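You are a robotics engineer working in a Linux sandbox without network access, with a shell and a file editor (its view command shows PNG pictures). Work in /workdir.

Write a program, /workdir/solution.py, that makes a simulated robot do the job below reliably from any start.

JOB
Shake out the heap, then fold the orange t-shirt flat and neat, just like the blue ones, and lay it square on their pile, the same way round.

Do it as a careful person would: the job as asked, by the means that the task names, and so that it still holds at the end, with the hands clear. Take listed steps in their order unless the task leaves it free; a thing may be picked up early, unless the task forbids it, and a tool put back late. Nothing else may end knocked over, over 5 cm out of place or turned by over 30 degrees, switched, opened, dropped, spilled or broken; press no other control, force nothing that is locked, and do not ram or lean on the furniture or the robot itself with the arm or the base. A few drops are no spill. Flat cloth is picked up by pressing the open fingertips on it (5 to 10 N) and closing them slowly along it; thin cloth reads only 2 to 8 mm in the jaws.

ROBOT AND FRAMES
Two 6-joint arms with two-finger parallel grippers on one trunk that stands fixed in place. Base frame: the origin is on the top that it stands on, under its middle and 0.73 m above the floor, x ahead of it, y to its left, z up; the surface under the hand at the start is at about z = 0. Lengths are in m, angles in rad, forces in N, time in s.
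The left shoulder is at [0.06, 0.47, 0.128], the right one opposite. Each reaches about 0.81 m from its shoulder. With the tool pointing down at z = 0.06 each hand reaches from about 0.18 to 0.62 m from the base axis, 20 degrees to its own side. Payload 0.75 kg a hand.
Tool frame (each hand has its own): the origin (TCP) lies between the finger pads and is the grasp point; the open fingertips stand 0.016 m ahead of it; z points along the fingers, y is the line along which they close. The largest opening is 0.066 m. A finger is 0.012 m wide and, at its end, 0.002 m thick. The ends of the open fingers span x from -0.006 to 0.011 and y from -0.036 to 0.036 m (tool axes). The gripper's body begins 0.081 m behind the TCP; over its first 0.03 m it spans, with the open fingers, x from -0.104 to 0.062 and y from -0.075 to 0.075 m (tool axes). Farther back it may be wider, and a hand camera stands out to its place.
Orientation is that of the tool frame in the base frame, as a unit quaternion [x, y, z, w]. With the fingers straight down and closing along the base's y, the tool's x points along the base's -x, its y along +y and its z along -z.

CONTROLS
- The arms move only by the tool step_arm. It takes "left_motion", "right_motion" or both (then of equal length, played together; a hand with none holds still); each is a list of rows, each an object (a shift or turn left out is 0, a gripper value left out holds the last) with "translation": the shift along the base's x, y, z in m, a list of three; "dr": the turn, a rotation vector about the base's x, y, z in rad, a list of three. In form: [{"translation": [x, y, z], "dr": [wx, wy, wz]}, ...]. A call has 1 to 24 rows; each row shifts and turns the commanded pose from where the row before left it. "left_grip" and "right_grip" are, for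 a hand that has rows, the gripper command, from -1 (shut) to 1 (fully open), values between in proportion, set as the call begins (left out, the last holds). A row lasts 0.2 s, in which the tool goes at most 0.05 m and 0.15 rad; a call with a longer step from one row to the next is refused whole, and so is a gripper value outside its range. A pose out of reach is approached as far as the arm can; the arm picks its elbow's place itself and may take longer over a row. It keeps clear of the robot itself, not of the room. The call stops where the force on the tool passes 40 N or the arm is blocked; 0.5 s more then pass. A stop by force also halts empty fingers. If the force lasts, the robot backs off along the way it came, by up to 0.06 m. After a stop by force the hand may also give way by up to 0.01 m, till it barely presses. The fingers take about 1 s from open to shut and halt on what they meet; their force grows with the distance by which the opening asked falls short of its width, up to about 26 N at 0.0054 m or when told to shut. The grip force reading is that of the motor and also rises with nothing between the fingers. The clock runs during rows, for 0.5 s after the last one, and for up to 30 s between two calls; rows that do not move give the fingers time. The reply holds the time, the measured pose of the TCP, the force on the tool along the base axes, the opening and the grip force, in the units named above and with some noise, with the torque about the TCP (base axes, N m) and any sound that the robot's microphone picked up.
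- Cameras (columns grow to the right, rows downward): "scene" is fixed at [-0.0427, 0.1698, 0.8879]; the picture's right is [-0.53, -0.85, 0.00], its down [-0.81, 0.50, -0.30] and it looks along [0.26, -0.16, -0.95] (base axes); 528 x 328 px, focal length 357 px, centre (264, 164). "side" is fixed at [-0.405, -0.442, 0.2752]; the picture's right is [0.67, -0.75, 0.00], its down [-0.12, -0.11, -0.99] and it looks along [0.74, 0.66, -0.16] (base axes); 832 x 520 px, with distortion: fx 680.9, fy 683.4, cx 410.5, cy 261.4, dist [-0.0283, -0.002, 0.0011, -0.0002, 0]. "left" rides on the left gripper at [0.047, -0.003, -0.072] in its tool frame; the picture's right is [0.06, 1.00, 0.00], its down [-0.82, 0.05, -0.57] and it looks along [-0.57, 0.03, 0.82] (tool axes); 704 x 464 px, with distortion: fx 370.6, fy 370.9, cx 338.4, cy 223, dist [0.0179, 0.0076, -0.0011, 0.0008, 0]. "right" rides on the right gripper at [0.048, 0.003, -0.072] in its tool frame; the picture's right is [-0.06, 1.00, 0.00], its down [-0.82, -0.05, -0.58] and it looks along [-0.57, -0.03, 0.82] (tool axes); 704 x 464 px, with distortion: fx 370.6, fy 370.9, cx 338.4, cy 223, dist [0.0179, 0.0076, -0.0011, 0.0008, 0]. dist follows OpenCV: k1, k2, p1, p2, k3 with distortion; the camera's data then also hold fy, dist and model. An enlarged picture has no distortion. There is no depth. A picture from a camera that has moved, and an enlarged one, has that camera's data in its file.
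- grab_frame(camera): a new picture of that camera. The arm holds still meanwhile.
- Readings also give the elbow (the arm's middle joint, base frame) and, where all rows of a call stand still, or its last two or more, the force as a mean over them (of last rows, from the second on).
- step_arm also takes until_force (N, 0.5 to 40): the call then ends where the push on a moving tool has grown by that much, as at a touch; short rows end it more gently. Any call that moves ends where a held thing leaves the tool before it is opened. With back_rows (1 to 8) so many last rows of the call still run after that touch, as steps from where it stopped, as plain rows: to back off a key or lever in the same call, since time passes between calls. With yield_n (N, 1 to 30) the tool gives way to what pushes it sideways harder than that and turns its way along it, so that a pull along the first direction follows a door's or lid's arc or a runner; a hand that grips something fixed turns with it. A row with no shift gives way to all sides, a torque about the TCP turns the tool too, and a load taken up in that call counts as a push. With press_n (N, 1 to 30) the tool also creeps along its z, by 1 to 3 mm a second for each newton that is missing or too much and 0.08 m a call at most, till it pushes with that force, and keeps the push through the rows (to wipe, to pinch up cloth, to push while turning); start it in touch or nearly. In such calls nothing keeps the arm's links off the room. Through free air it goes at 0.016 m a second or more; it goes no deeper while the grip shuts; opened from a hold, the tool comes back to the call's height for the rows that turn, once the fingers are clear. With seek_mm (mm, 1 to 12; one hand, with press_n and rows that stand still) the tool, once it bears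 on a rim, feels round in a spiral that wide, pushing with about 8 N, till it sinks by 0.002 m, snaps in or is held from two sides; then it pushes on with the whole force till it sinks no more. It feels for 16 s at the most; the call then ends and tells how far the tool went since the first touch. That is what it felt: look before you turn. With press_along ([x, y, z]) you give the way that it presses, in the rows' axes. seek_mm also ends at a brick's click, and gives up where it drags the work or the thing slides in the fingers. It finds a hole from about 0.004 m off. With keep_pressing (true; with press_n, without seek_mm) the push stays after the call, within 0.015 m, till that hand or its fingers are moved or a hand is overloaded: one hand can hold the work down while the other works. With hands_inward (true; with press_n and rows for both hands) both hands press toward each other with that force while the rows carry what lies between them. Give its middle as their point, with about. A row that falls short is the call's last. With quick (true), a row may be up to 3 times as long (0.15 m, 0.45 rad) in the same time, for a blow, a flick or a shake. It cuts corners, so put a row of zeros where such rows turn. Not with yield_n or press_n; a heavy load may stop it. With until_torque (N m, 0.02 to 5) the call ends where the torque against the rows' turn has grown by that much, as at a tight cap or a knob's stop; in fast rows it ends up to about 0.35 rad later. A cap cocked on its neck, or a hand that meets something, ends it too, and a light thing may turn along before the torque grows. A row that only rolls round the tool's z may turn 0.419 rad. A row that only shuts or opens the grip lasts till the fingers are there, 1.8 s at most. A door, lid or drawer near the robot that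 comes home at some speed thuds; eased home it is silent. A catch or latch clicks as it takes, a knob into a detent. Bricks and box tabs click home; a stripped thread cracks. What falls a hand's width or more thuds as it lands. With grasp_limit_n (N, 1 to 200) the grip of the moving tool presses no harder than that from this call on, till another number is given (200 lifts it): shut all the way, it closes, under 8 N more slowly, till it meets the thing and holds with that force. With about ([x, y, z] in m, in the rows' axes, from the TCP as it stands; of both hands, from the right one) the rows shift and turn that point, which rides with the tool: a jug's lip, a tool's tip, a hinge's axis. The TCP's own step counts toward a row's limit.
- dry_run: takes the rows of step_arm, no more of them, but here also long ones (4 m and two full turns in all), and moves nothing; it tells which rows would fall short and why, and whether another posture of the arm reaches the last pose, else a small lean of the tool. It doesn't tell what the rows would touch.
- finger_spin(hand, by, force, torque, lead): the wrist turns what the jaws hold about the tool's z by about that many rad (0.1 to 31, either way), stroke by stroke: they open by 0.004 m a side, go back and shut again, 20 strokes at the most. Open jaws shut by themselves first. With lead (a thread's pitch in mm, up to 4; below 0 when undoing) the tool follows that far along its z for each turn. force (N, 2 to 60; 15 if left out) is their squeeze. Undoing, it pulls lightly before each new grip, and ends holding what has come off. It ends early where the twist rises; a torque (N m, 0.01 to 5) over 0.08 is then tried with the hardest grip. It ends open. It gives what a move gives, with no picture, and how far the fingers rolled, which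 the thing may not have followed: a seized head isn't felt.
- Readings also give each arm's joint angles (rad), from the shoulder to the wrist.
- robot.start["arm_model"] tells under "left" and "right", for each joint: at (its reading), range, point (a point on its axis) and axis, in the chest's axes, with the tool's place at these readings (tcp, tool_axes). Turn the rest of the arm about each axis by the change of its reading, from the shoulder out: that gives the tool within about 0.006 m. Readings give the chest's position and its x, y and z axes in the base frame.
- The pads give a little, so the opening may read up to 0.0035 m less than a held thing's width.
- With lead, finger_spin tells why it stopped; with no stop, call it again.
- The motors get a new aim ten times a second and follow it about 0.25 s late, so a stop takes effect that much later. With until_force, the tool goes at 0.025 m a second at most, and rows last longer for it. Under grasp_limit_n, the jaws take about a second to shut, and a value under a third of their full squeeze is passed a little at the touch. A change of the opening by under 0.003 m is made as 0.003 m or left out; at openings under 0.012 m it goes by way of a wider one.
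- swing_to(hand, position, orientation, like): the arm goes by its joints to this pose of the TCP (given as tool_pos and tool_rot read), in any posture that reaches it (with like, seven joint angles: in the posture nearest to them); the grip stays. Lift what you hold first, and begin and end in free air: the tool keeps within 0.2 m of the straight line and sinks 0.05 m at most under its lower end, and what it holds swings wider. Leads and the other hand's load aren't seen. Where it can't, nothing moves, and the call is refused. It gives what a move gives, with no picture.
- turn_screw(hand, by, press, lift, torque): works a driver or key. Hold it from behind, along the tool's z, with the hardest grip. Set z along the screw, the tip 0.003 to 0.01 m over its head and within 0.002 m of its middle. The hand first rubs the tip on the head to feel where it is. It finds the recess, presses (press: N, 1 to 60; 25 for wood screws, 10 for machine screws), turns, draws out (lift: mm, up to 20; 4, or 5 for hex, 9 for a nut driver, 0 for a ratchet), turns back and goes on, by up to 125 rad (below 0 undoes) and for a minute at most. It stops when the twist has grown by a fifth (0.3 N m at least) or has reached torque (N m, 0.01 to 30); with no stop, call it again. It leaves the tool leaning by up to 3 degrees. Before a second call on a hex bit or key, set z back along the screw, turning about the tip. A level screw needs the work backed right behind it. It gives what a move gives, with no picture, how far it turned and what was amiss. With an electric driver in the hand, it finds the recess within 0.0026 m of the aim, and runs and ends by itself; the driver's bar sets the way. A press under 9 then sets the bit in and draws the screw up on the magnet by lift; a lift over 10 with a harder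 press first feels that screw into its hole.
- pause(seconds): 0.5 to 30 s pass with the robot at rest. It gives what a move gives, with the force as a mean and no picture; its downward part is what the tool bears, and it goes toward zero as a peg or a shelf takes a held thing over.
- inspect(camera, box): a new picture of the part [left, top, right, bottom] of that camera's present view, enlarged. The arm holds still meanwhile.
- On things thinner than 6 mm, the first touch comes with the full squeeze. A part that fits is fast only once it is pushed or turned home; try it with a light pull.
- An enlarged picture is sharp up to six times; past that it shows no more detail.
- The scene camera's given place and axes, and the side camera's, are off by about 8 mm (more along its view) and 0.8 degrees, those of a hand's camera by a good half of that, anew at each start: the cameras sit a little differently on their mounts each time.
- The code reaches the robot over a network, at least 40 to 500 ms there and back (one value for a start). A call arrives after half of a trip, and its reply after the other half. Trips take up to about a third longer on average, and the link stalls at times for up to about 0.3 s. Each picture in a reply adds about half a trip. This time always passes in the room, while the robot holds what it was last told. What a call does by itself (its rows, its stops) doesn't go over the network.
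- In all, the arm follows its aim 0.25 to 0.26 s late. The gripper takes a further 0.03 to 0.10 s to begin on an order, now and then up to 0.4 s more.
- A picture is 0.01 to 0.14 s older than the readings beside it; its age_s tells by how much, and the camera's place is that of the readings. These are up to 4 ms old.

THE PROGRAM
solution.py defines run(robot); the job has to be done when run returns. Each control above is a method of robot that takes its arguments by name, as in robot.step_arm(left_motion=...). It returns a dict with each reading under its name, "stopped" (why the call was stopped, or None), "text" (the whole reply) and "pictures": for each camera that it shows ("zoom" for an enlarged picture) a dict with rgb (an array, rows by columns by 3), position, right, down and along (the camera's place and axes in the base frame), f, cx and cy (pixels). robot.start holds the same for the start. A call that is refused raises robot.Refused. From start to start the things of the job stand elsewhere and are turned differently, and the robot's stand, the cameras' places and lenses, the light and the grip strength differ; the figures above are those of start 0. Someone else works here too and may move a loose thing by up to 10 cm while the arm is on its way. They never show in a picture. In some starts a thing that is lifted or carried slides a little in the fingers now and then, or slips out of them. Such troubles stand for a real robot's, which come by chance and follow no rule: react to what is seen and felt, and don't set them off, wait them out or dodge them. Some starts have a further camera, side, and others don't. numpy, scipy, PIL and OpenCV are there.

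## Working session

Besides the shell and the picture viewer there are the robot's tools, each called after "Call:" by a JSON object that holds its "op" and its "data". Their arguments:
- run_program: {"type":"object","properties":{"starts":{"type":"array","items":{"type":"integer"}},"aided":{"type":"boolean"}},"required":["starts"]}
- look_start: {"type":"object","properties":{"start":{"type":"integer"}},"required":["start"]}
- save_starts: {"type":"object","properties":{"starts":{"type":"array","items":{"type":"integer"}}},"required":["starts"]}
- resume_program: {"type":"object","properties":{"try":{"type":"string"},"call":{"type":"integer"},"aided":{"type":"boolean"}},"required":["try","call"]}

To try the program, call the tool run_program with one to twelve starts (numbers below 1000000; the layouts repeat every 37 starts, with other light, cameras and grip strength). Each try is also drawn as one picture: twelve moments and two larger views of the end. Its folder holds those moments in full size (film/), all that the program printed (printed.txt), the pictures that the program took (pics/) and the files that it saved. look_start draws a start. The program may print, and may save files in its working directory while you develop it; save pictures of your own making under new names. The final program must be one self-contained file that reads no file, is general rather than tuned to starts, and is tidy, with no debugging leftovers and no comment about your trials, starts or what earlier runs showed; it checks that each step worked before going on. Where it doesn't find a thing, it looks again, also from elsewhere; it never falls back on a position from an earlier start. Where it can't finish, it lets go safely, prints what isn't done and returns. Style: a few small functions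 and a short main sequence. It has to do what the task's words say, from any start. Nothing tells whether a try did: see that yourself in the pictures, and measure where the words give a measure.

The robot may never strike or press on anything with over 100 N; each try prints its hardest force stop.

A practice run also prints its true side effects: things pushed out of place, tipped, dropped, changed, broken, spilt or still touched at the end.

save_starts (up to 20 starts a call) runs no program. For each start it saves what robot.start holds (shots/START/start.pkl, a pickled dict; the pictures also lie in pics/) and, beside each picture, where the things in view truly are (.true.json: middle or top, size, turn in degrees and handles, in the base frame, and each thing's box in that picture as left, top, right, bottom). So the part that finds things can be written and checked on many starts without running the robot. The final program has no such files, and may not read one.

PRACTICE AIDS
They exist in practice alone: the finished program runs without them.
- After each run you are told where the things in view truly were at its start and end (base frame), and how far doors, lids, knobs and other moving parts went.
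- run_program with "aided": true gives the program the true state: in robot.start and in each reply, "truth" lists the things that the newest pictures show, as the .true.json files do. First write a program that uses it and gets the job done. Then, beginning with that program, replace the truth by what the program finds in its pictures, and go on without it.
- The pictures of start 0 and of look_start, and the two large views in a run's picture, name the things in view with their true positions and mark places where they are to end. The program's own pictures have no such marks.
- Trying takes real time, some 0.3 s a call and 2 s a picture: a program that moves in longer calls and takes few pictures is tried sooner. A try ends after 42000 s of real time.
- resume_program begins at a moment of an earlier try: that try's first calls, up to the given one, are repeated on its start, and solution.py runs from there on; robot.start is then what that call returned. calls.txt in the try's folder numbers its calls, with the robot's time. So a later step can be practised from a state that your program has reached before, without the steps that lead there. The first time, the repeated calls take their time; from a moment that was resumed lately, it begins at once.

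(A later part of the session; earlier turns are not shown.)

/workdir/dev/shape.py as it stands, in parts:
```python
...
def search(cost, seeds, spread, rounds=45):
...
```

View /workdir/pics/m0.png

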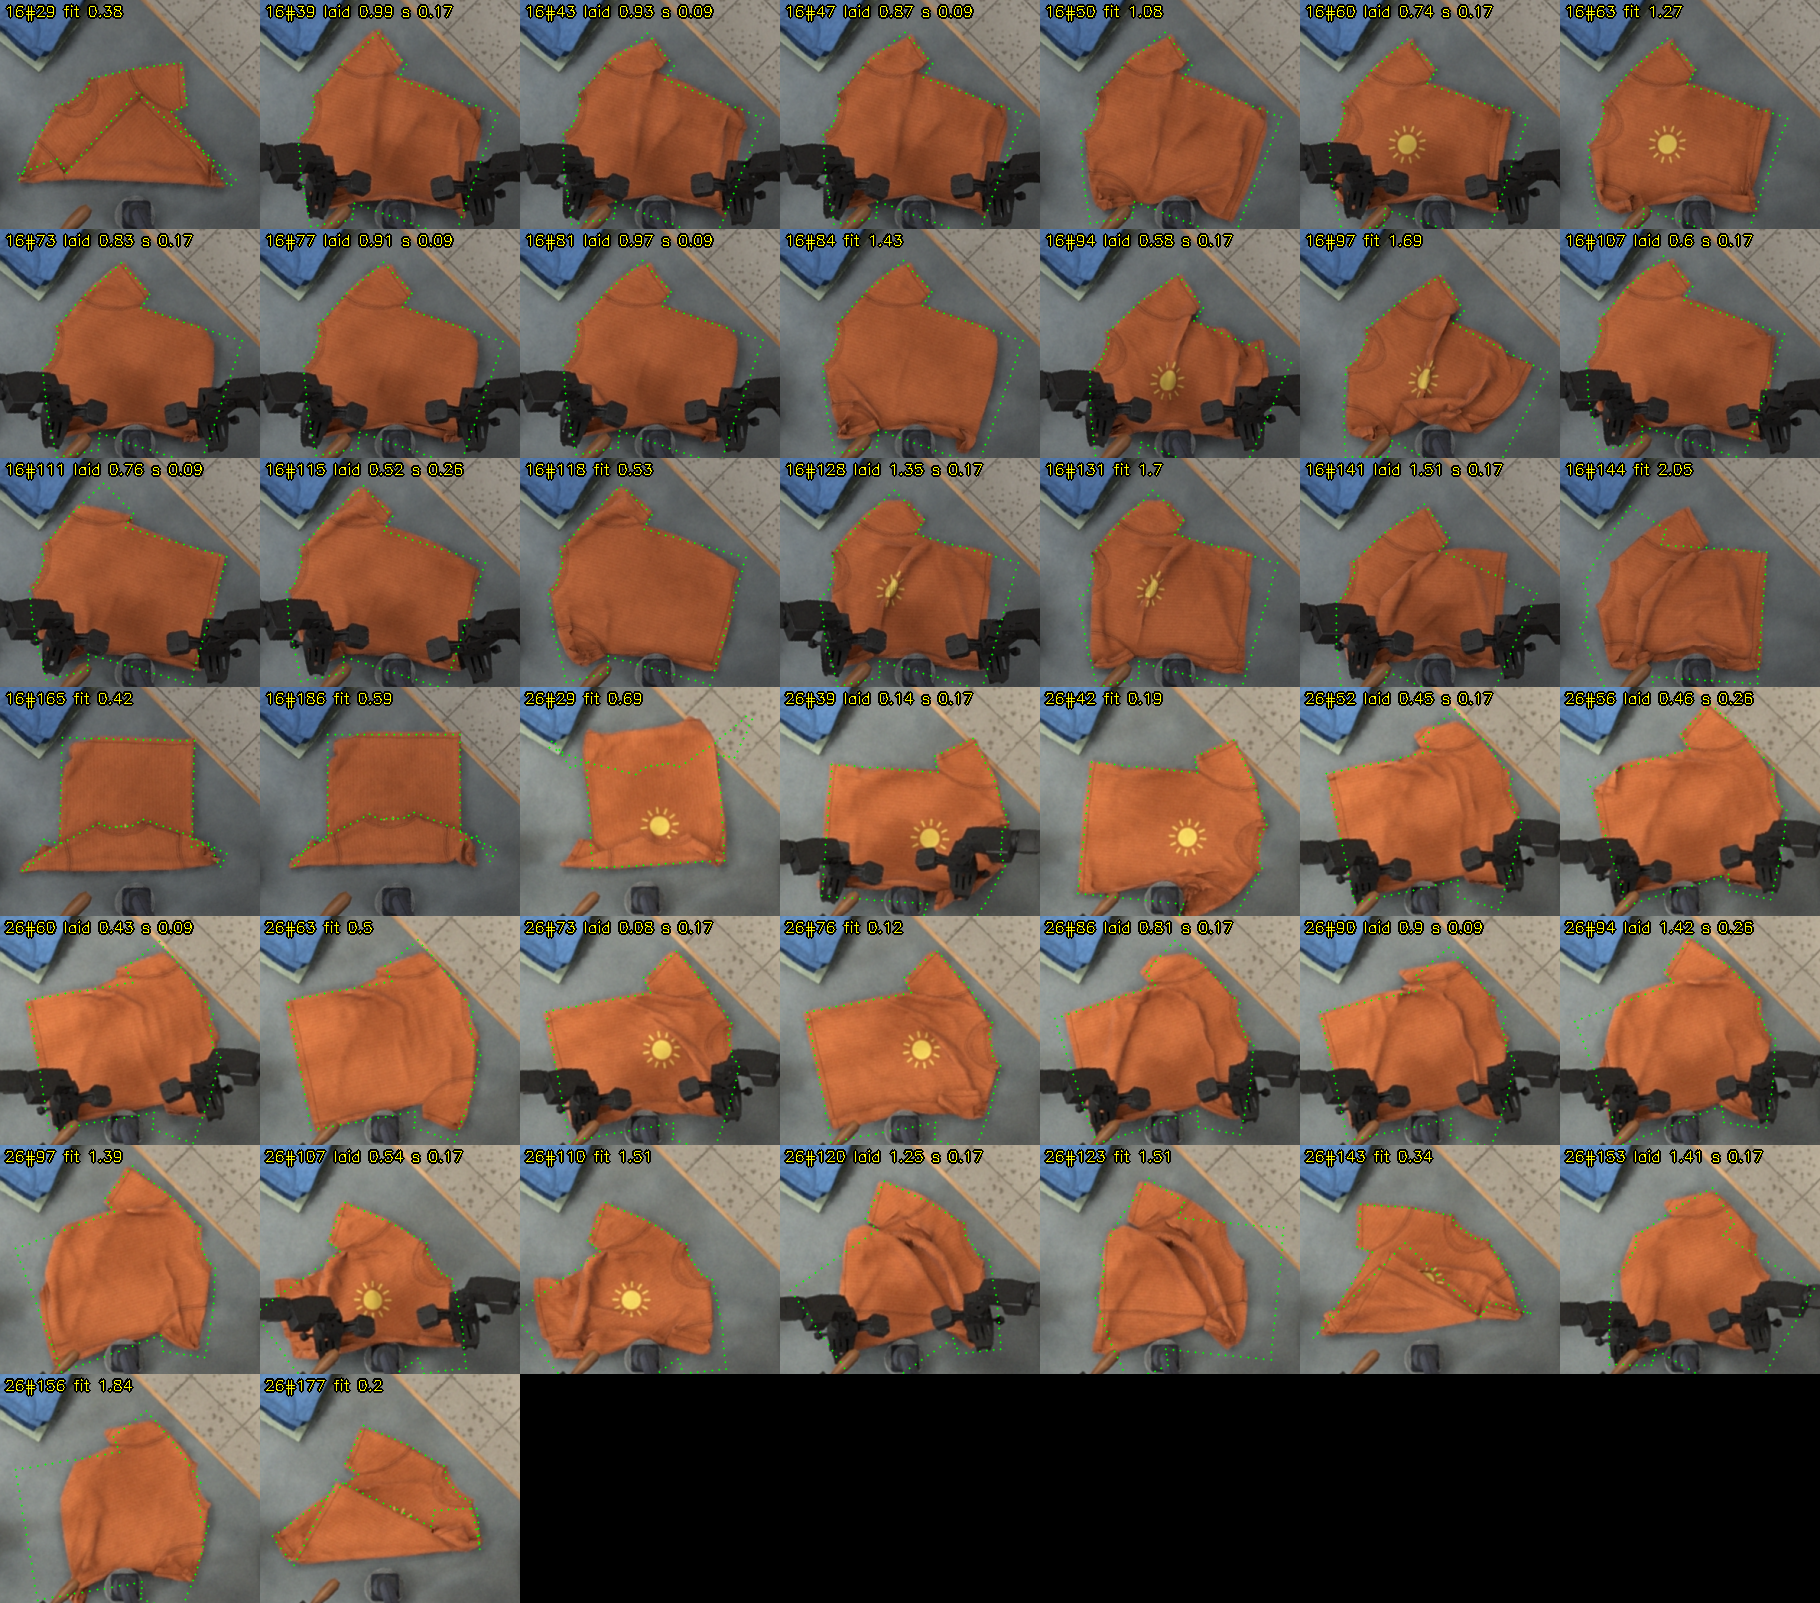

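```bash
cd /workdir && cat > /tmp/sp.py <<'E'
import json,glob,re,numpy as np
from numpy.linalg import norm
rows=[]
for r in sorted(glob.glob('/workdir/runs/041*')):
    T=[];last=None
    for l in open(r+'/log.txt'):
        m=re.search(r'L(\[.*?\]).* R(\[.*?\])',l)
        if m: last=np.array(json.loads(m[1])),np.array(json.loads(m[2])); g=re.findall(r' g=([\d.]+)',l)
        if 'TRUTH' in l and last is not None: T.append((json.loads(l.split('TRUTH')[1]),last,g))
        if 'camera=scene' in l: n=l.split()[0]
        if l.startswith('laid'):
            t,(L,R),g=max(T[-4:],key=lambda t:t[0]['top_z']); c=np.array(t['own_corners']); h=c[np.argmax(c[:2,2])]; s=c[2+np.argmax(c[2:,2])]
            w=l.split(']')[1].split()
            if w[2]=='0.17': rows.append((norm(h-s),'%-7s corners %.3f tcp %.3f gaps %s cost %s flaw %s astray %s open %s print %s'%(r.split('start')[1]+'#'+n,norm(h-s),norm(L-R),g,w[0],w[4],w[6],T[-1][0]['lies_open'],w[8][0])))
for _,s in sorted(rows): print(s)
E
python3 /tmp/sp.py
```

```text
26#39   corners 0.270 tcp 0.306 gaps ['0.0023', '0.0041'] cost 0.14 flaw 0.41 astray 0.353 open 0.86 print T
5#140   corners 0.287 tcp 0.352 gaps ['0.002', '0.005'] cost 0.72 flaw 2.05 astray 0.112 open 0.75 print F
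16#94   corners 0.293 tcp 0.343 gaps ['0.0046', '0.004'] cost 0.58 flaw 1.64 astray 0.088 open 0.77 print T
18#266  corners 0.293 tcp 0.341 gaps ['0.0029', '0.0032'] cost 1.41 flaw 4.03 astray 0.109 open 0.72 print F
26#153  corners 0.308 tcp 0.324 gaps ['0.0031', '0.0022'] cost 1.41 flaw 4.02 astray 0.359 open 0.7 print F
10#59   corners 0.312 tcp 0.340 gaps ['0.0037', '0.0025'] cost 0.76 flaw 2.17 astray 0.043 open 0.82 print T
26#107  corners 0.315 tcp 0.325 gaps ['0.004', '0.0023'] cost 0.54 flaw 1.93 astray 0.142 open 0.71 print T
2#59    corners 0.323 tcp 0.364 gaps ['0.0037', '0.0048'] cost 0.43 flaw 1.22 astray 0.099 open 0.77 print T
7#39    corners 0.324 tcp 0.362 gaps ['0.0029', '0.0026'] cost 0.54 flaw 1.54 astray 0.076 open 0.8 print F
16#141  corners 0.325 tcp 0.347 gaps ['0.0042', '0.0032'] cost 1.51 flaw 4.31 astray 0.096 open 0.76 print F
0#86    corners 0.326 tcp 0.362 gaps ['0.0025', '0.0019'] cost 1.26 flaw 3.61 astray 0.065 open 0.76 print F
0#52    corners 0.326 tcp 0.348 gaps ['0.0025', '0.0031'] cost 0.57 flaw 1.64 astray 0.047 open 0.84 print F
0#73    corners 0.326 tcp 0.363 gaps ['0.0043', '0.0034'] cost 0.65 flaw 1.85 astray 0.033 open 0.83 print T
16#107  corners 0.336 tcp 0.369 gaps ['0.0034', '0.0021'] cost 0.6 flaw 1.72 astray 0.044 open 0.88 print F
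10#72   corners 0.340 tcp 0.362 gaps ['0.0041', '0.0028'] cost 0.84 flaw 2.39 astray 0.039 open 0.87 print F
26#120  corners 0.342 tcp 0.327 gaps ['0.0019', '0.0022'] cost 1.25 flaw 3.58 astray 0.105 open 0.71 print F
5#186   corners 0.342 tcp 0.359 gaps ['0.0028', '0.0025'] cost 0.7 flaw 1.99 astray 0.05 open 0.83 print F
2#72    corners 0.344 tcp 0.368 gaps ['0.0031', '0.004'] cost 0.36 flaw 1.03 astray 0.024 open 0.91 print F
15#83   corners 0.345 tcp 0.350 gaps ['0.0022', '0.003'] cost 0.89 flaw 2.55 astray 0.091 open 0.81 print F
18#344  corners 0.346 tcp 0.356 gaps ['0.0036', '0.0032'] cost 0.07 flaw 0.21 astray 0.019 open 0.91 print F
18#250  corners 0.348 tcp 0.357 gaps ['0.0036', '0.0031'] cost 0.83 flaw 2.38 astray 0.135 open 0.77 print T
16#60   corners 0.348 tcp 0.360 gaps ['0.005', '0.0029'] cost 0.74 flaw 2.41 astray 0.064 open 0.8 print T
16#73   corners 0.350 tcp 0.367 gaps ['0.0021', '0.0034'] cost 0.83 flaw 2.53 astray 0.043 open 0.79 print F
7#85    corners 0.350 tcp 0.362 gaps ['0.0029', '0.0031'] cost 0.65 flaw 1.85 astray 0.039 open 0.88 print T
26#73   corners 0.352 tcp 0.340 gaps ['0.0028', '0.0028'] cost 0.08 flaw 0.23 astray 0.054 open 0.85 print T
7#111   corners 0.352 tcp 0.368 gaps ['0.0029', '0.0024'] cost 1.8 flaw 5.14 astray 0.04 open 0.81 print T
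16#39   corners 0.352 tcp 0.369 gaps ['0.0038', '0.0015'] cost 0.99 flaw 2.83 astray 0.045 open 0.83 print F
0#120   corners 0.353 tcp 0.375 gaps ['0.0028', '0.0043'] cost 0.22 flaw 0.63 astray 0.028 open 0.88 print F
24#188  corners 0.353 tcp 0.371 gaps ['0.0027', '0.0027'] cost 0.35 flaw 1.0 astray 0.063 open 0.85 print F
7#98    corners 0.355 tcp 0.368 gaps ['0.0043', '0.0034'] cost 0.13 flaw 0.38 astray 0.068 open 0.85 print F
3#66    corners 0.358 tcp 0.374 gaps ['0.003', '0.0022'] cost 0.08 flaw 0.24 astray 0.038 open 0.88 print T
15#115  corners 0.359 tcp 0.365 gaps ['0.0027', '0.0032'] cost 0.41 flaw 1.16 astray 0.007 open 0.93 print F
18#312  corners 0.359 tcp 0.358 gaps ['0.0034', '0.0036'] cost 0.35 flaw 1.0 astray 0.072 open 0.84 print F
18#464  corners 0.360 tcp 0.362 gaps ['0.0032', '0.0044'] cost 0.18 flaw 0.51 astray 0.05 open 0.87 print F
26#86   corners 0.361 tcp 0.340 gaps ['0.0032', '0.0028'] cost 0.81 flaw 2.32 astray 0.017 open 0.85 print F
7#124   corners 0.361 tcp 0.374 gaps ['0.0031', '0.0026'] cost 0.58 flaw 1.87 astray 0.038 open 0.84 print T
24#39   corners 0.361 tcp 0.374 gaps ['0.0035', '0.0027'] cost 0.11 flaw 0.32 astray 0.012 open 0.91 print T
18#99   corners 0.364 tcp 0.369 gaps ['0.0046', '0.0027'] cost 0.14 flaw 0.39 astray 0.044 open 0.9 print F
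16#128  corners 0.365 tcp 0.372 gaps ['0.004', '0.0025'] cost 1.35 flaw 4.21 astray 0.029 open 0.79 print T
0#39    corners 0.368 tcp 0.375 gaps ['0.0022', '0.0031'] cost 0.14 flaw 0.4 astray 0.053 open 0.85 print T
18#83   corners 0.370 tcp 0.369 gaps ['0.0026', '0.0024'] cost 0.1 flaw 0.3 astray 0.028 open 0.88 print T
7#72    corners 0.370 tcp 0.376 gaps ['0.0024', '0.0034'] cost 0.57 flaw 1.63 astray 0.077 open 0.85 print F
24#55   corners 0.371 tcp 0.371 gaps ['0.0022', '0.0022'] cost 0.16 flaw 0.45 astray 0.007 open 0.93 print F
7#137   corners 0.372 tcp 0.366 gaps ['0.0046', '0.0029'] cost 0.41 flaw 1.16 astray 0.034 open 0.88 print F
26#52   corners 0.375 tcp 0.349 gaps ['0.0022', '0.0035'] cost 0.45 flaw 1.29 astray 0.017 open 0.91 print F
3#79    corners 0.377 tcp 0.367 gaps ['0.0022', '0.0015'] cost 0.09 flaw 0.25 astray 0.024 open 0.94 print F
15#99   corners 0.388 tcp 0.358 gaps ['0.0022', '0.0032'] cost 0.53 flaw 1.52 astray 0.026 open 0.91 print T
18#328  corners 0.390 tcp 0.363 gaps ['0.0024', '0.0036'] cost 0.16 flaw 0.45 astray 0.021 open 0.91 print T
20#79   corners 0.404 tcp 0.384 gaps ['0.0044', '0.002'] cost 0.18 flaw 0.51 astray 0.02 open 0.9 print F
```

```bash
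cd /workdir && cat > dev/pk.py <<'E'
"""pk.py GLOB: truth in the strip's / packet's own axes (cm) at each logged stage"""
import sys,json,glob,re; sys.path.insert(0,'/workdir/dev')
from job import *
for r in sorted(sum([glob.glob('/workdir/runs/'+g) for g in sys.argv[1].split(',')],[])):
    for l in open(r+'/log.txt'):
        if 'TRUTH' in l: t=json.loads(l.split('TRUTH')[1])
        if l.startswith(('strip','pile','packet','span 0.1','DONE')):
            C=np.array(t['corners']); c=np.array(t['own_corners']); k=np.array(t['neck']); o=np.argsort(-norm(C[:,:2]-k[:2],axis=1)); m=C[o[:2],:2].mean(0); u=C[o[2:],:2].mean(0)-m; u/=norm(u)
            f=lambda p:'(%5.1f %5.1f %3.1f)'%(100*np.cross(np.r_[u,0],np.r_[p[:2]-m,0])[2],100*(p[:2]-m)@u,100*p[2])
            print('%-3s%-7s'%(r.split('start')[1],l.split()[0]),'hem',f(c[0]),f(c[1]),'slv',f(c[2]),f(c[3]),'neck',f(k),'ends',f(C[o[2]]),f(C[o[3]]),'w %.1f top %.1f'%(100*norm(C[o[0]]-C[o[1]]),100*t['top_z']))
E
python3 dev/pk.py '041_start3,041_start10,041_start15,041_start7,041_start2,041_start24'
```

```text
10 strip   hem ( -2.5   2.2 1.1) (  6.0   2.1 1.6) slv ( -1.8  36.0 0.6) (  3.1  34.8 3.2) neck ( -1.4  47.9 0.2) ends ( 10.4  46.4 1.5) (-10.4  46.7 0.8) w 18.3 top 3.8
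10 pile    hem ( -3.6  21.8 1.3) (  5.3  21.8 1.1) slv ( -2.3  10.0 0.5) (  3.4  11.2 2.2) neck ( -1.8  21.9 0.2) ends (  9.7  20.4 1.4) ( -9.7  23.3 1.8) w 19.3 top 4.7
10 packet  hem ( -3.6  21.6 0.9) (  5.3  21.7 1.0) slv ( -2.1   9.9 0.5) (  3.5  11.1 2.1) neck ( -1.9  21.7 0.2) ends (  9.8  20.5 1.4) ( -9.8  23.2 1.3) w 19.0 top 4.6
10 span    hem ( -2.3  21.6 0.8) (  6.4  21.0 1.6) slv ( -1.5   9.9 0.5) (  4.3  10.8 2.0) neck ( -0.4  21.5 0.2) ends (  8.2  21.5 2.4) ( -8.2  23.5 1.9) w 19.2 top 4.8
10 DONE    hem (  3.0  19.7 5.5) ( -5.8  19.7 6.7) slv (  1.8   8.5 7.3) ( -3.5   6.7 5.8) neck ( -0.1  19.6 6.1) ends (  8.6  19.1 5.6) ( -8.6  20.6 6.5) w 20.8 top 9.8
15 strip   hem ( -5.1   0.7 0.7) (  4.7   0.6 1.9) slv ( -6.1  38.2 1.9) (  2.2  39.2 0.9) neck (  0.9  47.8 0.2) ends ( -9.1  46.8 1.0) (  9.1  47.3 0.1) w 20.3 top 2.7
15 pile    hem ( -4.6  22.9 2.3) (  5.0  23.2 0.5) slv ( -5.5  13.1 1.3) (  3.0  13.8 0.9) neck (  2.1  22.4 0.2) ends ( -9.8  20.6 3.9) (  9.8  22.4 2.3) w 18.6 top 4.3
15 packet  hem ( -4.7  22.5 2.0) (  4.9  22.8 0.5) slv ( -5.4  12.8 1.0) (  3.2  13.5 1.0) neck (  2.1  22.1 0.2) ends ( -9.8  20.2 3.7) (  9.8  22.1 2.2) w 19.0 top 4.3
15 span    hem ( -4.7  22.6 1.6) (  5.0  22.5 1.1) slv ( -5.3  12.7 1.0) (  3.3  13.4 1.0) neck (  2.3  21.8 0.2) ends ( -9.5  20.4 3.9) (  9.5  21.8 4.2) w 19.2 top 5.1
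15 DONE    hem (  4.4  18.8 5.5) ( -4.7  21.2 6.4) slv (  3.2   7.9 5.9) ( -4.8   8.3 7.6) neck ( -3.6  20.2 7.5) ends ( 10.2  18.7 6.8) (-10.2  21.6 6.1) w 20.4 top 9.2
2  strip   hem ( -4.6   2.3 1.6) (  6.5  -0.7 2.0) slv (  1.0  34.9 0.6) (  1.3  37.8 2.1) neck (  0.6  47.0 0.2) ends ( -9.7  46.4 0.5) (  9.7  45.4 1.4) w 20.7 top 3.6
2  pile    hem ( -2.7  22.1 0.5) (  7.8  21.3 1.3) slv (  1.3  10.5 0.6) (  1.5  13.6 2.0) neck (  0.5  22.5 0.2) ends ( -9.9  21.7 0.3) (  9.9  21.3 0.8) w 20.5 top 4.6
2  packet  hem ( -2.4  21.4 0.4) (  7.5  21.1 1.1) slv (  1.7  10.0 0.6) (  1.8  13.3 1.4) neck (  0.5  22.0 0.2) ends ( -9.7  21.0 0.3) (  9.7  20.9 0.8) w 21.5 top 4.5
2  span    hem ( -3.3  20.8 0.4) (  5.7  20.7 1.9) slv (  1.3   9.9 0.6) (  1.2  13.0 1.5) neck ( -0.4  21.6 0.2) ends (  8.4  20.5 3.8) ( -8.4  21.6 1.2) w 21.9 top 5.1
2  DONE    hem (  5.0  18.2 5.5) ( -6.5  20.2 6.7) slv ( -2.1   6.8 6.8) ( -2.2   9.9 5.8) neck (  0.1  19.7 5.6) ends (-10.9  20.1 5.7) ( 10.9  18.3 8.3) w 22.5 top 9.9
24 strip   hem ( -4.1   0.4 1.5) (  5.7   0.3 2.7) slv ( -3.8  39.1 2.3) (  1.0  37.9 1.2) neck (  1.2  47.4 0.2) ends (-10.0  46.3 1.1) ( 10.0  46.0 1.3) w 20.4 top 3.3
24 pile    hem ( -6.4  21.9 1.5) (  3.7  21.3 0.7) slv ( -3.7  13.7 1.8) (  1.1  12.6 1.2) neck (  1.3  22.0 0.2) ends (-10.0  20.7 0.7) ( 10.0  20.6 1.0) w 20.4 top 4.2
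24 packet  hem ( -6.4  21.8 1.3) (  3.7  21.4 0.6) slv ( -3.7  13.6 2.3) (  1.2  12.4 1.1) neck (  1.3  22.2 0.2) ends (-10.0  20.7 0.8) ( 10.0  20.7 1.0) w 20.2 top 4.1
3  strip   hem ( -5.0   0.6 0.8) (  4.2   0.5 1.4) slv ( -4.4  37.9 1.6) (  6.1  37.0 0.9) neck (  2.2  47.1 0.2) ends ( -7.7  46.3 1.3) (  7.7  48.5 -0.2) w 20.3 top 3.8
3  pile    hem ( -4.6  20.9 3.1) (  4.5  22.5 0.5) slv ( -4.8  11.3 1.6) (  5.8  10.9 0.7) neck (  1.8  20.9 0.2) ends ( -8.9  20.8 1.8) (  8.9  21.2 2.4) w 20.1 top 4.9
3  packet  hem ( -6.9  22.6 1.6) (  4.3  22.2 0.5) slv ( -4.9  11.1 1.6) (  5.8  10.7 0.7) neck (  1.8  20.7 0.2) ends ( -8.8  22.1 2.4) (  8.8  21.0 2.4) w 20.6 top 4.3
3  span    hem ( -6.0  22.9 1.1) (  4.7  21.6 0.3) slv ( -4.5  11.1 1.7) (  6.0  10.3 0.6) neck (  2.3  20.2 0.1) ends ( -7.9  22.7 2.1) (  7.9  21.4 3.2) w 20.7 top 4.5
3  DONE    hem (  6.1  22.4 5.5) ( -4.6  21.8 6.3) slv (  3.6   9.2 5.8) ( -3.5   5.4 7.4) neck ( -1.7  19.7 7.9) ends (  9.9  20.8 5.9) ( -9.9  21.8 6.3) w 21.0 top 9.6
7  strip   hem ( -6.7  -0.4 1.1) (  3.5   3.8 0.8) slv ( -1.2  37.3 3.3) (  0.1  39.2 1.1) neck (  2.0  47.3 0.2) ends ( -9.0  45.1 1.3) (  9.0  47.1 -0.9) w 17.5 top 4.6
7  pile    hem ( -7.7  21.4 1.8) (  3.9  21.9 0.6) slv ( -1.3  11.4 2.6) (  0.1  12.4 0.8) neck (  2.5  20.2 0.2) ends ( -8.9  22.5 1.3) (  8.9  22.1 2.1) w 19.6 top 4.6
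7  packet  hem ( -7.8  21.7 1.8) (  4.3  22.1 0.5) slv ( -1.5  11.4 2.3) (  0.2  12.4 0.8) neck (  2.8  20.3 0.2) ends ( -9.0  22.4 1.3) (  9.0  22.1 2.1) w 19.6 top 4.1
7  span    hem ( -6.9  22.4 1.7) (  4.6  21.7 0.5) slv ( -1.3  11.5 2.3) (  0.6  12.5 0.9) neck (  3.2  20.2 0.2) ends ( -8.3  22.7 1.6) (  8.3  23.1 1.6) w 19.0 top 4.8
7  DONE    hem (  7.3  16.6 5.5) ( -4.0  20.9 5.8) slv (  1.1   9.6 6.7) ( -1.9  10.4 7.8) neck ( -2.7  18.0 8.4) ends (  9.8  18.6 6.8) ( -9.8  19.0 7.2) w 20.1 top 9.6
```

```bash
cd /workdir && python3 dev/fits.py '041_start0,041_start5,041_start7,041_start24' 240 8
```

```text
(no output)
```

View /workdir/pics/m0.png

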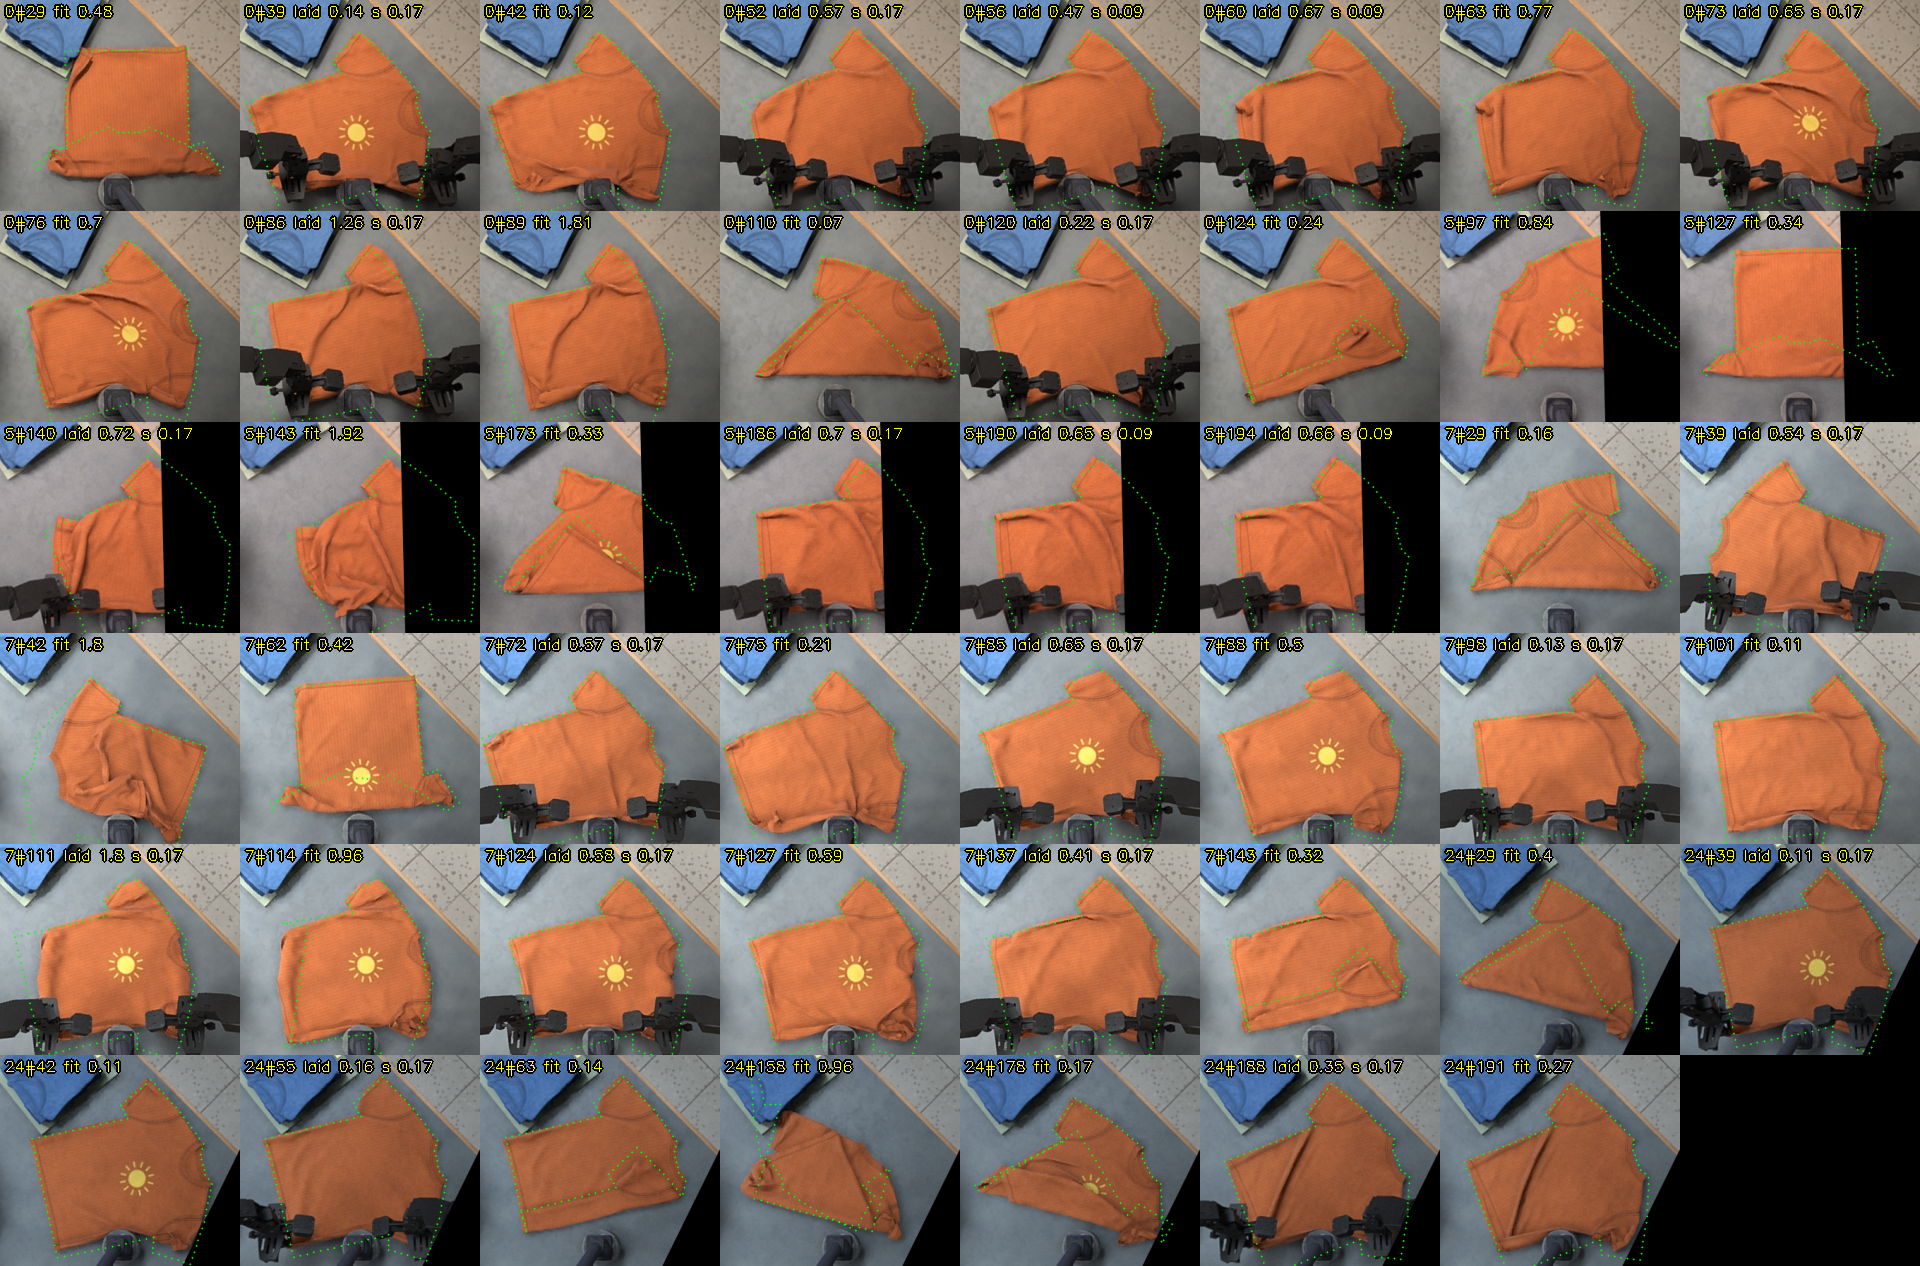

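```bash
cd /workdir && grep -A22 "^packet" runs/041_start24/log.txt | grep -v TRUTH | cut -c1-330 | head -11; echo; grep -A6 "^packet" runs/041_start18/log.txt | grep -v TRUTH | cut -c1-480 | head -12; echo; for s in 20 10; do grep -A24 "^span 0.1" runs/041_start$s/log.txt | grep -v TRUTH | grep -E "^[0-9]+ step|SETB" | cut -c1-480 | sed -n '4,6p'; done; grep -E "SETBACK" runs/041*/log.txt | cut -c1-200
```

```text
packet [ 0.201 -0.153] 1.7 [0.21  0.244] fill 0.91
120 step_arm left=16 right=16 left_grip=0.36 right_grip=0.36 quick=True w=2639 t=226.7 L[0.2446, 0.0302, 0.0833] F[1.5, 0.0, 4.6] q=2.7 n=0 g=0.045 R[0.2382, -0.3148, 0.0913] F[1.3, 0.2, 4.7] q=-0.7 n=0 g=0.045
121 step_arm left=1 right=1 w=2640 t=227.6 L[0.2229, -0.0027, 0.0597] F[-6.1, 7.7, 2.7] q=2.7 n=0 g=0.045 R[0.2443, -0.2766, 0.0698] F[0.9, -1.1, 4.2] q=-0.8 n=0 g=0.045
122 step_arm left=7 right=7 press_n=6 w=2642 t=229.7 L[0.2232, -0.0088, 0.0271] F[-5.0, 11.5, 11.4] q=2.6 n=0 g=0.0442 R[0.2457, -0.2743, 0.0336] F[2.8, 0.3, -2.2] q=-1.0 n=0 g=0.0442
123 step_arm left=16 right=16 press_n=3 w=2644 t=231.3 L[0.226, -0.0174, 0.0273] F[4.1, -6.2, 0.7] q=2.6 n=0 g=0.045 R[0.2454, -0.2701, 0.0337] F[2.2, 0.8, 1.2] q=-1.0 n=0 g=0.0445 !! stopped in row 5 (right hand): the force on the tool passed its limit at 46 N (the readings are from after the stop); the commanded pose is now th
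124 step_arm left=16 right=16 press_n=3 w=2645 t=232.8 L[0.2285, -0.0234, 0.0272] F[7.8, -10.1, -0.5] q=2.6 n=0 g=0.0445 R[0.2458, -0.2648, 0.0338] F[-0.5, 1.7, -0.8] q=-0.9 n=0 g=0.045 !! stopped in row 5 (right hand): the force on the tool passed its limit at 44 N (the readings are from after the stop); the commanded pose is n
125 step_arm left=14 right=14 press_n=3 w=2652 t=234.4 L[0.2287, -0.0284, 0.0273] F[2.4, -5.3, 0.2] q=2.6 n=0 g=0.045 R[0.2454, -0.2626, 0.0334] F[-3.3, -10.2, 7.1] q=-0.9 n=0 g=0.0445 !! stopped in row 5 (right hand): the force on the tool passed its limit at 52 N (the readings are from after the stop); the commanded pose is no
126 step_arm left=14 right=14 press_n=3 w=2665 t=236.0 L[0.2307, -0.0339, 0.0273] F[2.7, -4.6, 0.3] q=2.6 n=0 g=0.0447 R[0.2456, -0.2594, 0.0335] F[0.6, -3.7, 5.7] q=-0.8 n=0 g=0.0445 !! stopped in row 5 (right hand): the force on the tool passed its limit at 43 N (the readings are from after the stop); the commanded pose is now
127 step_arm left=5 right=5 left_grip=-1.0 right_grip=-1.0 w=2699 t=238.3 L[0.2302, -0.033, 0.0263] F[2.2, -3.5, -1.0] q=2.6 n=33 g=0.0035 R[0.2466, -0.2593, 0.0337] F[-1.4, 1.5, 3.6] q=-0.9 n=24 g=0.0
SETBACK the folded shirt could not be picked up
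128 step_arm right=9 right_grip=0.06 quick=True w=2732 t=240.8 R[0.273, -0.4146, 0.1948] F[-6.2, -1.7, -5.4] q=-0.0 n=0 g=0.035

packet [ 0.22  -0.041] -1.197 [0.227 0.258] fill 0.9
168 step_arm left=17 right=17 left_grip=0.36 right_grip=0.36 quick=True w=2852 t=308.2 L[0.2427, 0.132, 0.0869] F[1.8, -0.2, 4.2] q=2.6 n=0 g=0.0449 R[0.3186, -0.2073, 0.0855] F[2.1, -0.8, 4.1] q=-0.7 n=0 g=0.0449
169 step_arm left=1 right=1 w=2852 t=309.2 L[0.2274, 0.0974, 0.0602] F[-6.3, 6.5, 2.5] q=2.6 n=0 g=0.0449 R[0.3075, -0.171, 0.062] F[-7.7, -3.9, 3.1] q=-0.8 n=0 g=0.0449
170 step_arm left=7 right=7 press_n=6 w=2855 t=311.3 L[0.2302, 0.0925, 0.0183] F[-0.9, 8.5, 16.3] q=2.4 n=0 g=0.0439 R[0.3119, -0.1685, 0.0389] F[0.2, -3.7, 4.9] q=-0.9 n=0 g=0.0432
--
packet [ 0.202 -0.05 ] 1.491 [0.222 0.247] fill 0.89
410 step_arm left=15 right=15 left_grip=0.36 right_grip=0.36 quick=True w=6123 t=779.5 L[0.3055, 0.0974, 0.0852] F[2.0, -0.9, 3.8] q=2.6 n=0 g=0.0449 R[0.2438, -0.237, 0.1019] F[1.0, -1.0, 5.6] q=0.2 n=0 g=0.0451
411 step_arm left=1 right=1 w=6123 t=780.5 L[0.277, 0.0665, 0.0665] F[2.7, -1.0, 3.5] q=2.6 n=0 g=0.0449 R[0.2466, -0.2129, 0.0682] F[-1.1, -3.1, 2.4] q=0.1 n=0 g=0.0451
412 step_arm left=7 right=7 press_n=6 w=6125 t=782.6 L[0.2764, 0.0652, 0.0212] F[0.1, 4.0, 11.5] q=2.5 n=0 g=0.0449 R[0.2484, -0.2102, 0.0318] F[1.3, 0.7, 2.3] q=-0.3 n=0 g=0.0433
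--
packet [ 0.23  -0.035] -1.33 [0.239 0.247] fill 0.9
532 step_arm left=17 right=17 left_grip=0.36 right_grip=0.36 quick=True w=7435 t=1009.5 L[0.2807, 0.1425, 0.0822] F[1.8, 0.3, 3.8] q=2.4 n=0 g=0.0451 R[0.3163, -0.2168, 0.0901] F[2.6, -0.8, 4.9] q=-0.6 n=0 g=0.0451

148 step_arm left=13 right=13 w=3534 t=283.1 L[0.6329, 0.2971, 0.1512] F[1.3, 0.0, 2.1] q=0.1 n=24 g=0.0068 R[0.5151, 0.1804, 0.1414] F[-9.0, -9.4, 1.7] q=-1.2 n=21 g=0.0068 !! right hand out of reach, approached as far as the arm can: row 9 (row 9: joint 2 at its end (1 is at the shoulder); short by 0.009 m and 0.052 rad)
SETBACK an arm fell short of its aim
149 step_arm left=22 right=22 w=3568 t=284.6 L[0.6338, 0.2992, 0.2478] F[19.9, 0.4, 2.9] q=0.1 n=24 g=0.0068 R[0.5137, 0.1804, 0.2206] F[-1.4, -4.1, 0.1] q=-1.1 n=20 g=0.0065 !! right hand out of reach, approached as far as the arm can: row 3 (row 3: the arm is stretched; short by 0.032 m and 0.052 rad)
145 step_arm left=14 right=14 w=3613 t=309.9 L[0.6155, 0.3316, 0.0903] F[0.3, -3.4, 2.9] q=-0.5 n=31 g=0.006 R[0.4642, 0.2097, 0.0849] F[6.5, 6.6, 2.9] q=-1.5 n=31 g=0.0067
146 step_arm left=2 right=2 w=3634 t=311.1 L[0.6199, 0.3326, 0.0787] F[-28.5, -5.9, 1.8] q=-0.5 n=31 g=0.006 R[0.4632, 0.21, 0.082] F[9.2, 7.9, 2.8] q=-1.5 n=31 g=0.0067 !! right hand out of reach, approached as far as the arm can: row 1 (row 1: joint 2 at its end (1 is at the shoulder); short by 0.008 m and 0.0 rad)
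148 step_arm left=6 right=6 left_grip=-0.33 right_grip=-0.33 w=3674 t=313.8 L[0.674, 0.3667, 0.0877] F[-16.1, -1.5, 0.7] q=-0.7 n=0 g=0.0219 R[0.4038, 0.1922, 0.0877] F[13.1, 23.3, -2.6] q=-1.4 n=0 g=0.0216
runs/041_start18/log.txt:SETBACK an arm fell short of its aim
runs/041_start18/log.txt:SETBACK the folded shirt could not be picked up
runs/041_start20/log.txt:SETBACK the shirt hangs bunched up
runs/041_start20/log.txt:SETBACK an arm fell short of its aim
runs/041_start20/log.txt:SETBACK an arm fell short of its aim
runs/041_start20/log.txt:SETBACK an arm fell short of its aim
runs/041_start20/log.txt:SETBACK an arm fell short of its aim
runs/041_start24/log.txt:SETBACK the folded shirt could not be picked up
runs/041_start5/log.txt:SETBACK the shirt hangs bunched up
runs/041_start5/log.txt:SETBACK the shirt hangs bunched up
```

```bash
cd /workdir && grep -v TRUTH runs/041_start18/log.txt | grep -B4 SETBACK | sed 's/ F\[[^]]*\]//g' | cut -c1-430; grep -E "^sight" runs/041_start18/log.txt | awk '{print $2,$3,$4,$5,$6,$7,$8,$9}' | tr '\n' ';' | cut -c1-2600
```

```text
172 step_arm left=5 right=5 left_grip=-1.0 right_grip=-1.0 w=2949 t=317.6 L[0.2474, 0.0472, 0.0169] q=2.5 n=13 g=0.0077 R[0.2909, -0.1213, 0.0402] q=-0.8 n=23 g=0.006
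span 0.155 0.168
173 grab_frame camera=side w=2954
174 step_arm left=24 right=24 w=3019 t=320.8 L[0.2053, 0.0368, 0.2199] q=3.1 n=13 g=0.0077 R[0.2568, -0.1372, 0.2331] q=-1.4 n=23 g=0.006 !! left hand out of reach, approached as far as the arm can: row 11 (row 11: joint 6 at its end (1 is at the shoulder); short by 0.011 m and 0.052 rad)
SETBACK an arm fell short of its aim
--
414 step_arm left=16 right=16 press_n=3 w=6128 t=785.4 L[0.2781, 0.0566, 0.0213] q=2.5 n=0 g=0.0449 R[0.2491, -0.205, 0.0323] q=-0.3 n=0 g=0.0451 !! stopped in row 4 (right hand): the force on the tool passed its limit at 53 N (the readings are from after the stop); the commanded pose is now the measured one
415 step_arm left=15 right=15 press_n=3 w=6131 t=787.0 L[0.2779, 0.0517, 0.0214] q=2.5 n=0 g=0.0449 R[0.2472, -0.202, 0.0323] q=-0.2 n=0 g=0.0451 !! stopped in row 5 (right hand): the force on the tool passed its limit at 56 N (the readings are from after the stop); the commanded pose is now the measured one
416 step_arm left=14 right=14 press_n=3 w=6136 t=788.4 L[0.2776, 0.0473, 0.0212] q=2.5 n=0 g=0.0449 R[0.2468, -0.2001, 0.0326] q=-0.2 n=0 g=0.0451 !! stopped in row 4 (right hand): the force on the tool passed its limit at 55 N (the readings are from after the stop); the commanded pose is now the measured one
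417 step_arm left=5 right=5 left_grip=-1.0 right_grip=-1.0 w=6155 t=790.7 L[0.2773, 0.0477, 0.0213] q=2.5 n=24 g=0.0019 R[0.2469, -0.2003, 0.0326] q=-0.2 n=18 g=0.0
SETBACK the folded shirt could not be picked up
right [0.181 0.032] [ 0.006 -0.02 ] 0.005;left [0.205 0.002] [ 0.016 -0.016] 0.003 ;right [0.324 0.015] [ 0.01 -0.014] 0.003 ;left [0.163 0.146] [ 0.016 -0.016] 0.017 ;right [ 0.1 -0.258] [ 0.012 -0.018] 0.036;left [ 0.418 -0.11 ] [ 0.017 -0.011];right [ 0.256 -0.228] [ 0.006 -0.01 ];left [0.468 0.058] [ 0.015 -0.009] 0.022 ;right [ 0.264 -0.224] [ 0.008 -0.012] 0.058;left [0.472 0.042] [ 0.017 -0.009] 0.01 ;left [ 0.128 -0.102] [ 0.013 -0.009] 0.018;right [ 0.281 -0.08 ] [ 0.008 -0.006];left [0.713 0.252] [-0.006 -0.006] 0.005  ;left [0.713 0.252] [-0.009 -0.008] 0.005  ;left [0.569 0.403] [-0.009 -0.01 ] 0.015 ;right [0.226 0.133] [ 0.014 -0.012] 0.016 ;left [0.166 0.052] [ 0.013 -0.017] 0.011 ;right [ 0.338 -0.024] [ 0.01 -0.014] 0.012;left [0.168 0.071] [ 0.017 -0.017] 0.013 ;left [0.098 0.244] [ 0.021 -0.021] 0.016 ;right [0.408 0.092] [ 0.012 -0.016] 0.02 ;left [0.216 0.168] [ 0.021 -0.017] 0.002 ;right [ 0.436 -0.05 ] [ 0.008 -0.008];right [0.415 0.059] [ 0.012 -0.014] 0.012 ;left [0.202 0.101] [ 0.015 -0.015] 0.023 ;left [0.1 0.256] [ 0.019 -0.019] 0.023 ;right [0.41 0.094] [ 0.012 -0.017] 0.028 ;left [0.254 0.204] [ 0.017 -0.013] 0.01 ;right [ 0.44 -0.092] [ 0.014 -0.011] 0.063;left [0.298 0.26 ] [ 0.015 -0.011] 0.022;right [ 0.47 -0.052] [0.01 0.001] 0.045 ;left [0.298 0.244] [ 0.017 -0.013] 0.01 ;right [ 0.47 -0.072] [ 0.01 -0.001] 0.06;right [0.111 0.09 ] [ 0.012 -0.023] 0.02;left [0.266 0.1 ] [ 0.015 -0.007] 0.006;left [0.716 0.253] [-0.006 -0.008] 0.005  ;left [0.716 0.253] [-0.008 -0.01 ] 0.013 ;left [0.57 0.402] [-0.008 -0.008] 0.013  ;right [0.249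 0.058] [ 0.012 -0.017] 0.014 ;left [0.195 0.071] [ 0.017 -0.015] 0.005 ;right [0.434 0.114] [ 0.012 -0.014] 0.021 ;left [0.104 0.226] [ 0.019 -0.017] 0.022 ;right [ 0.266 -0.268] [ 0.008 -0.008] 0.081;left [0.448 0.028] [ 0.017 -0.011] 0.007 ;left [ 0.111 -0.078] [ 0.015 -0.015] 0.009;right [ 0.277 -0.068] [ 0.008 -0.014] 0.008;left [0.713 0.252] [-0.007 -0.006] 0.005  ;left [0.713 0.252] [-0.01 -0.008] 0.006  ;left [0.569 0.403] [-0.01 -0.01] 0.016  ;
```

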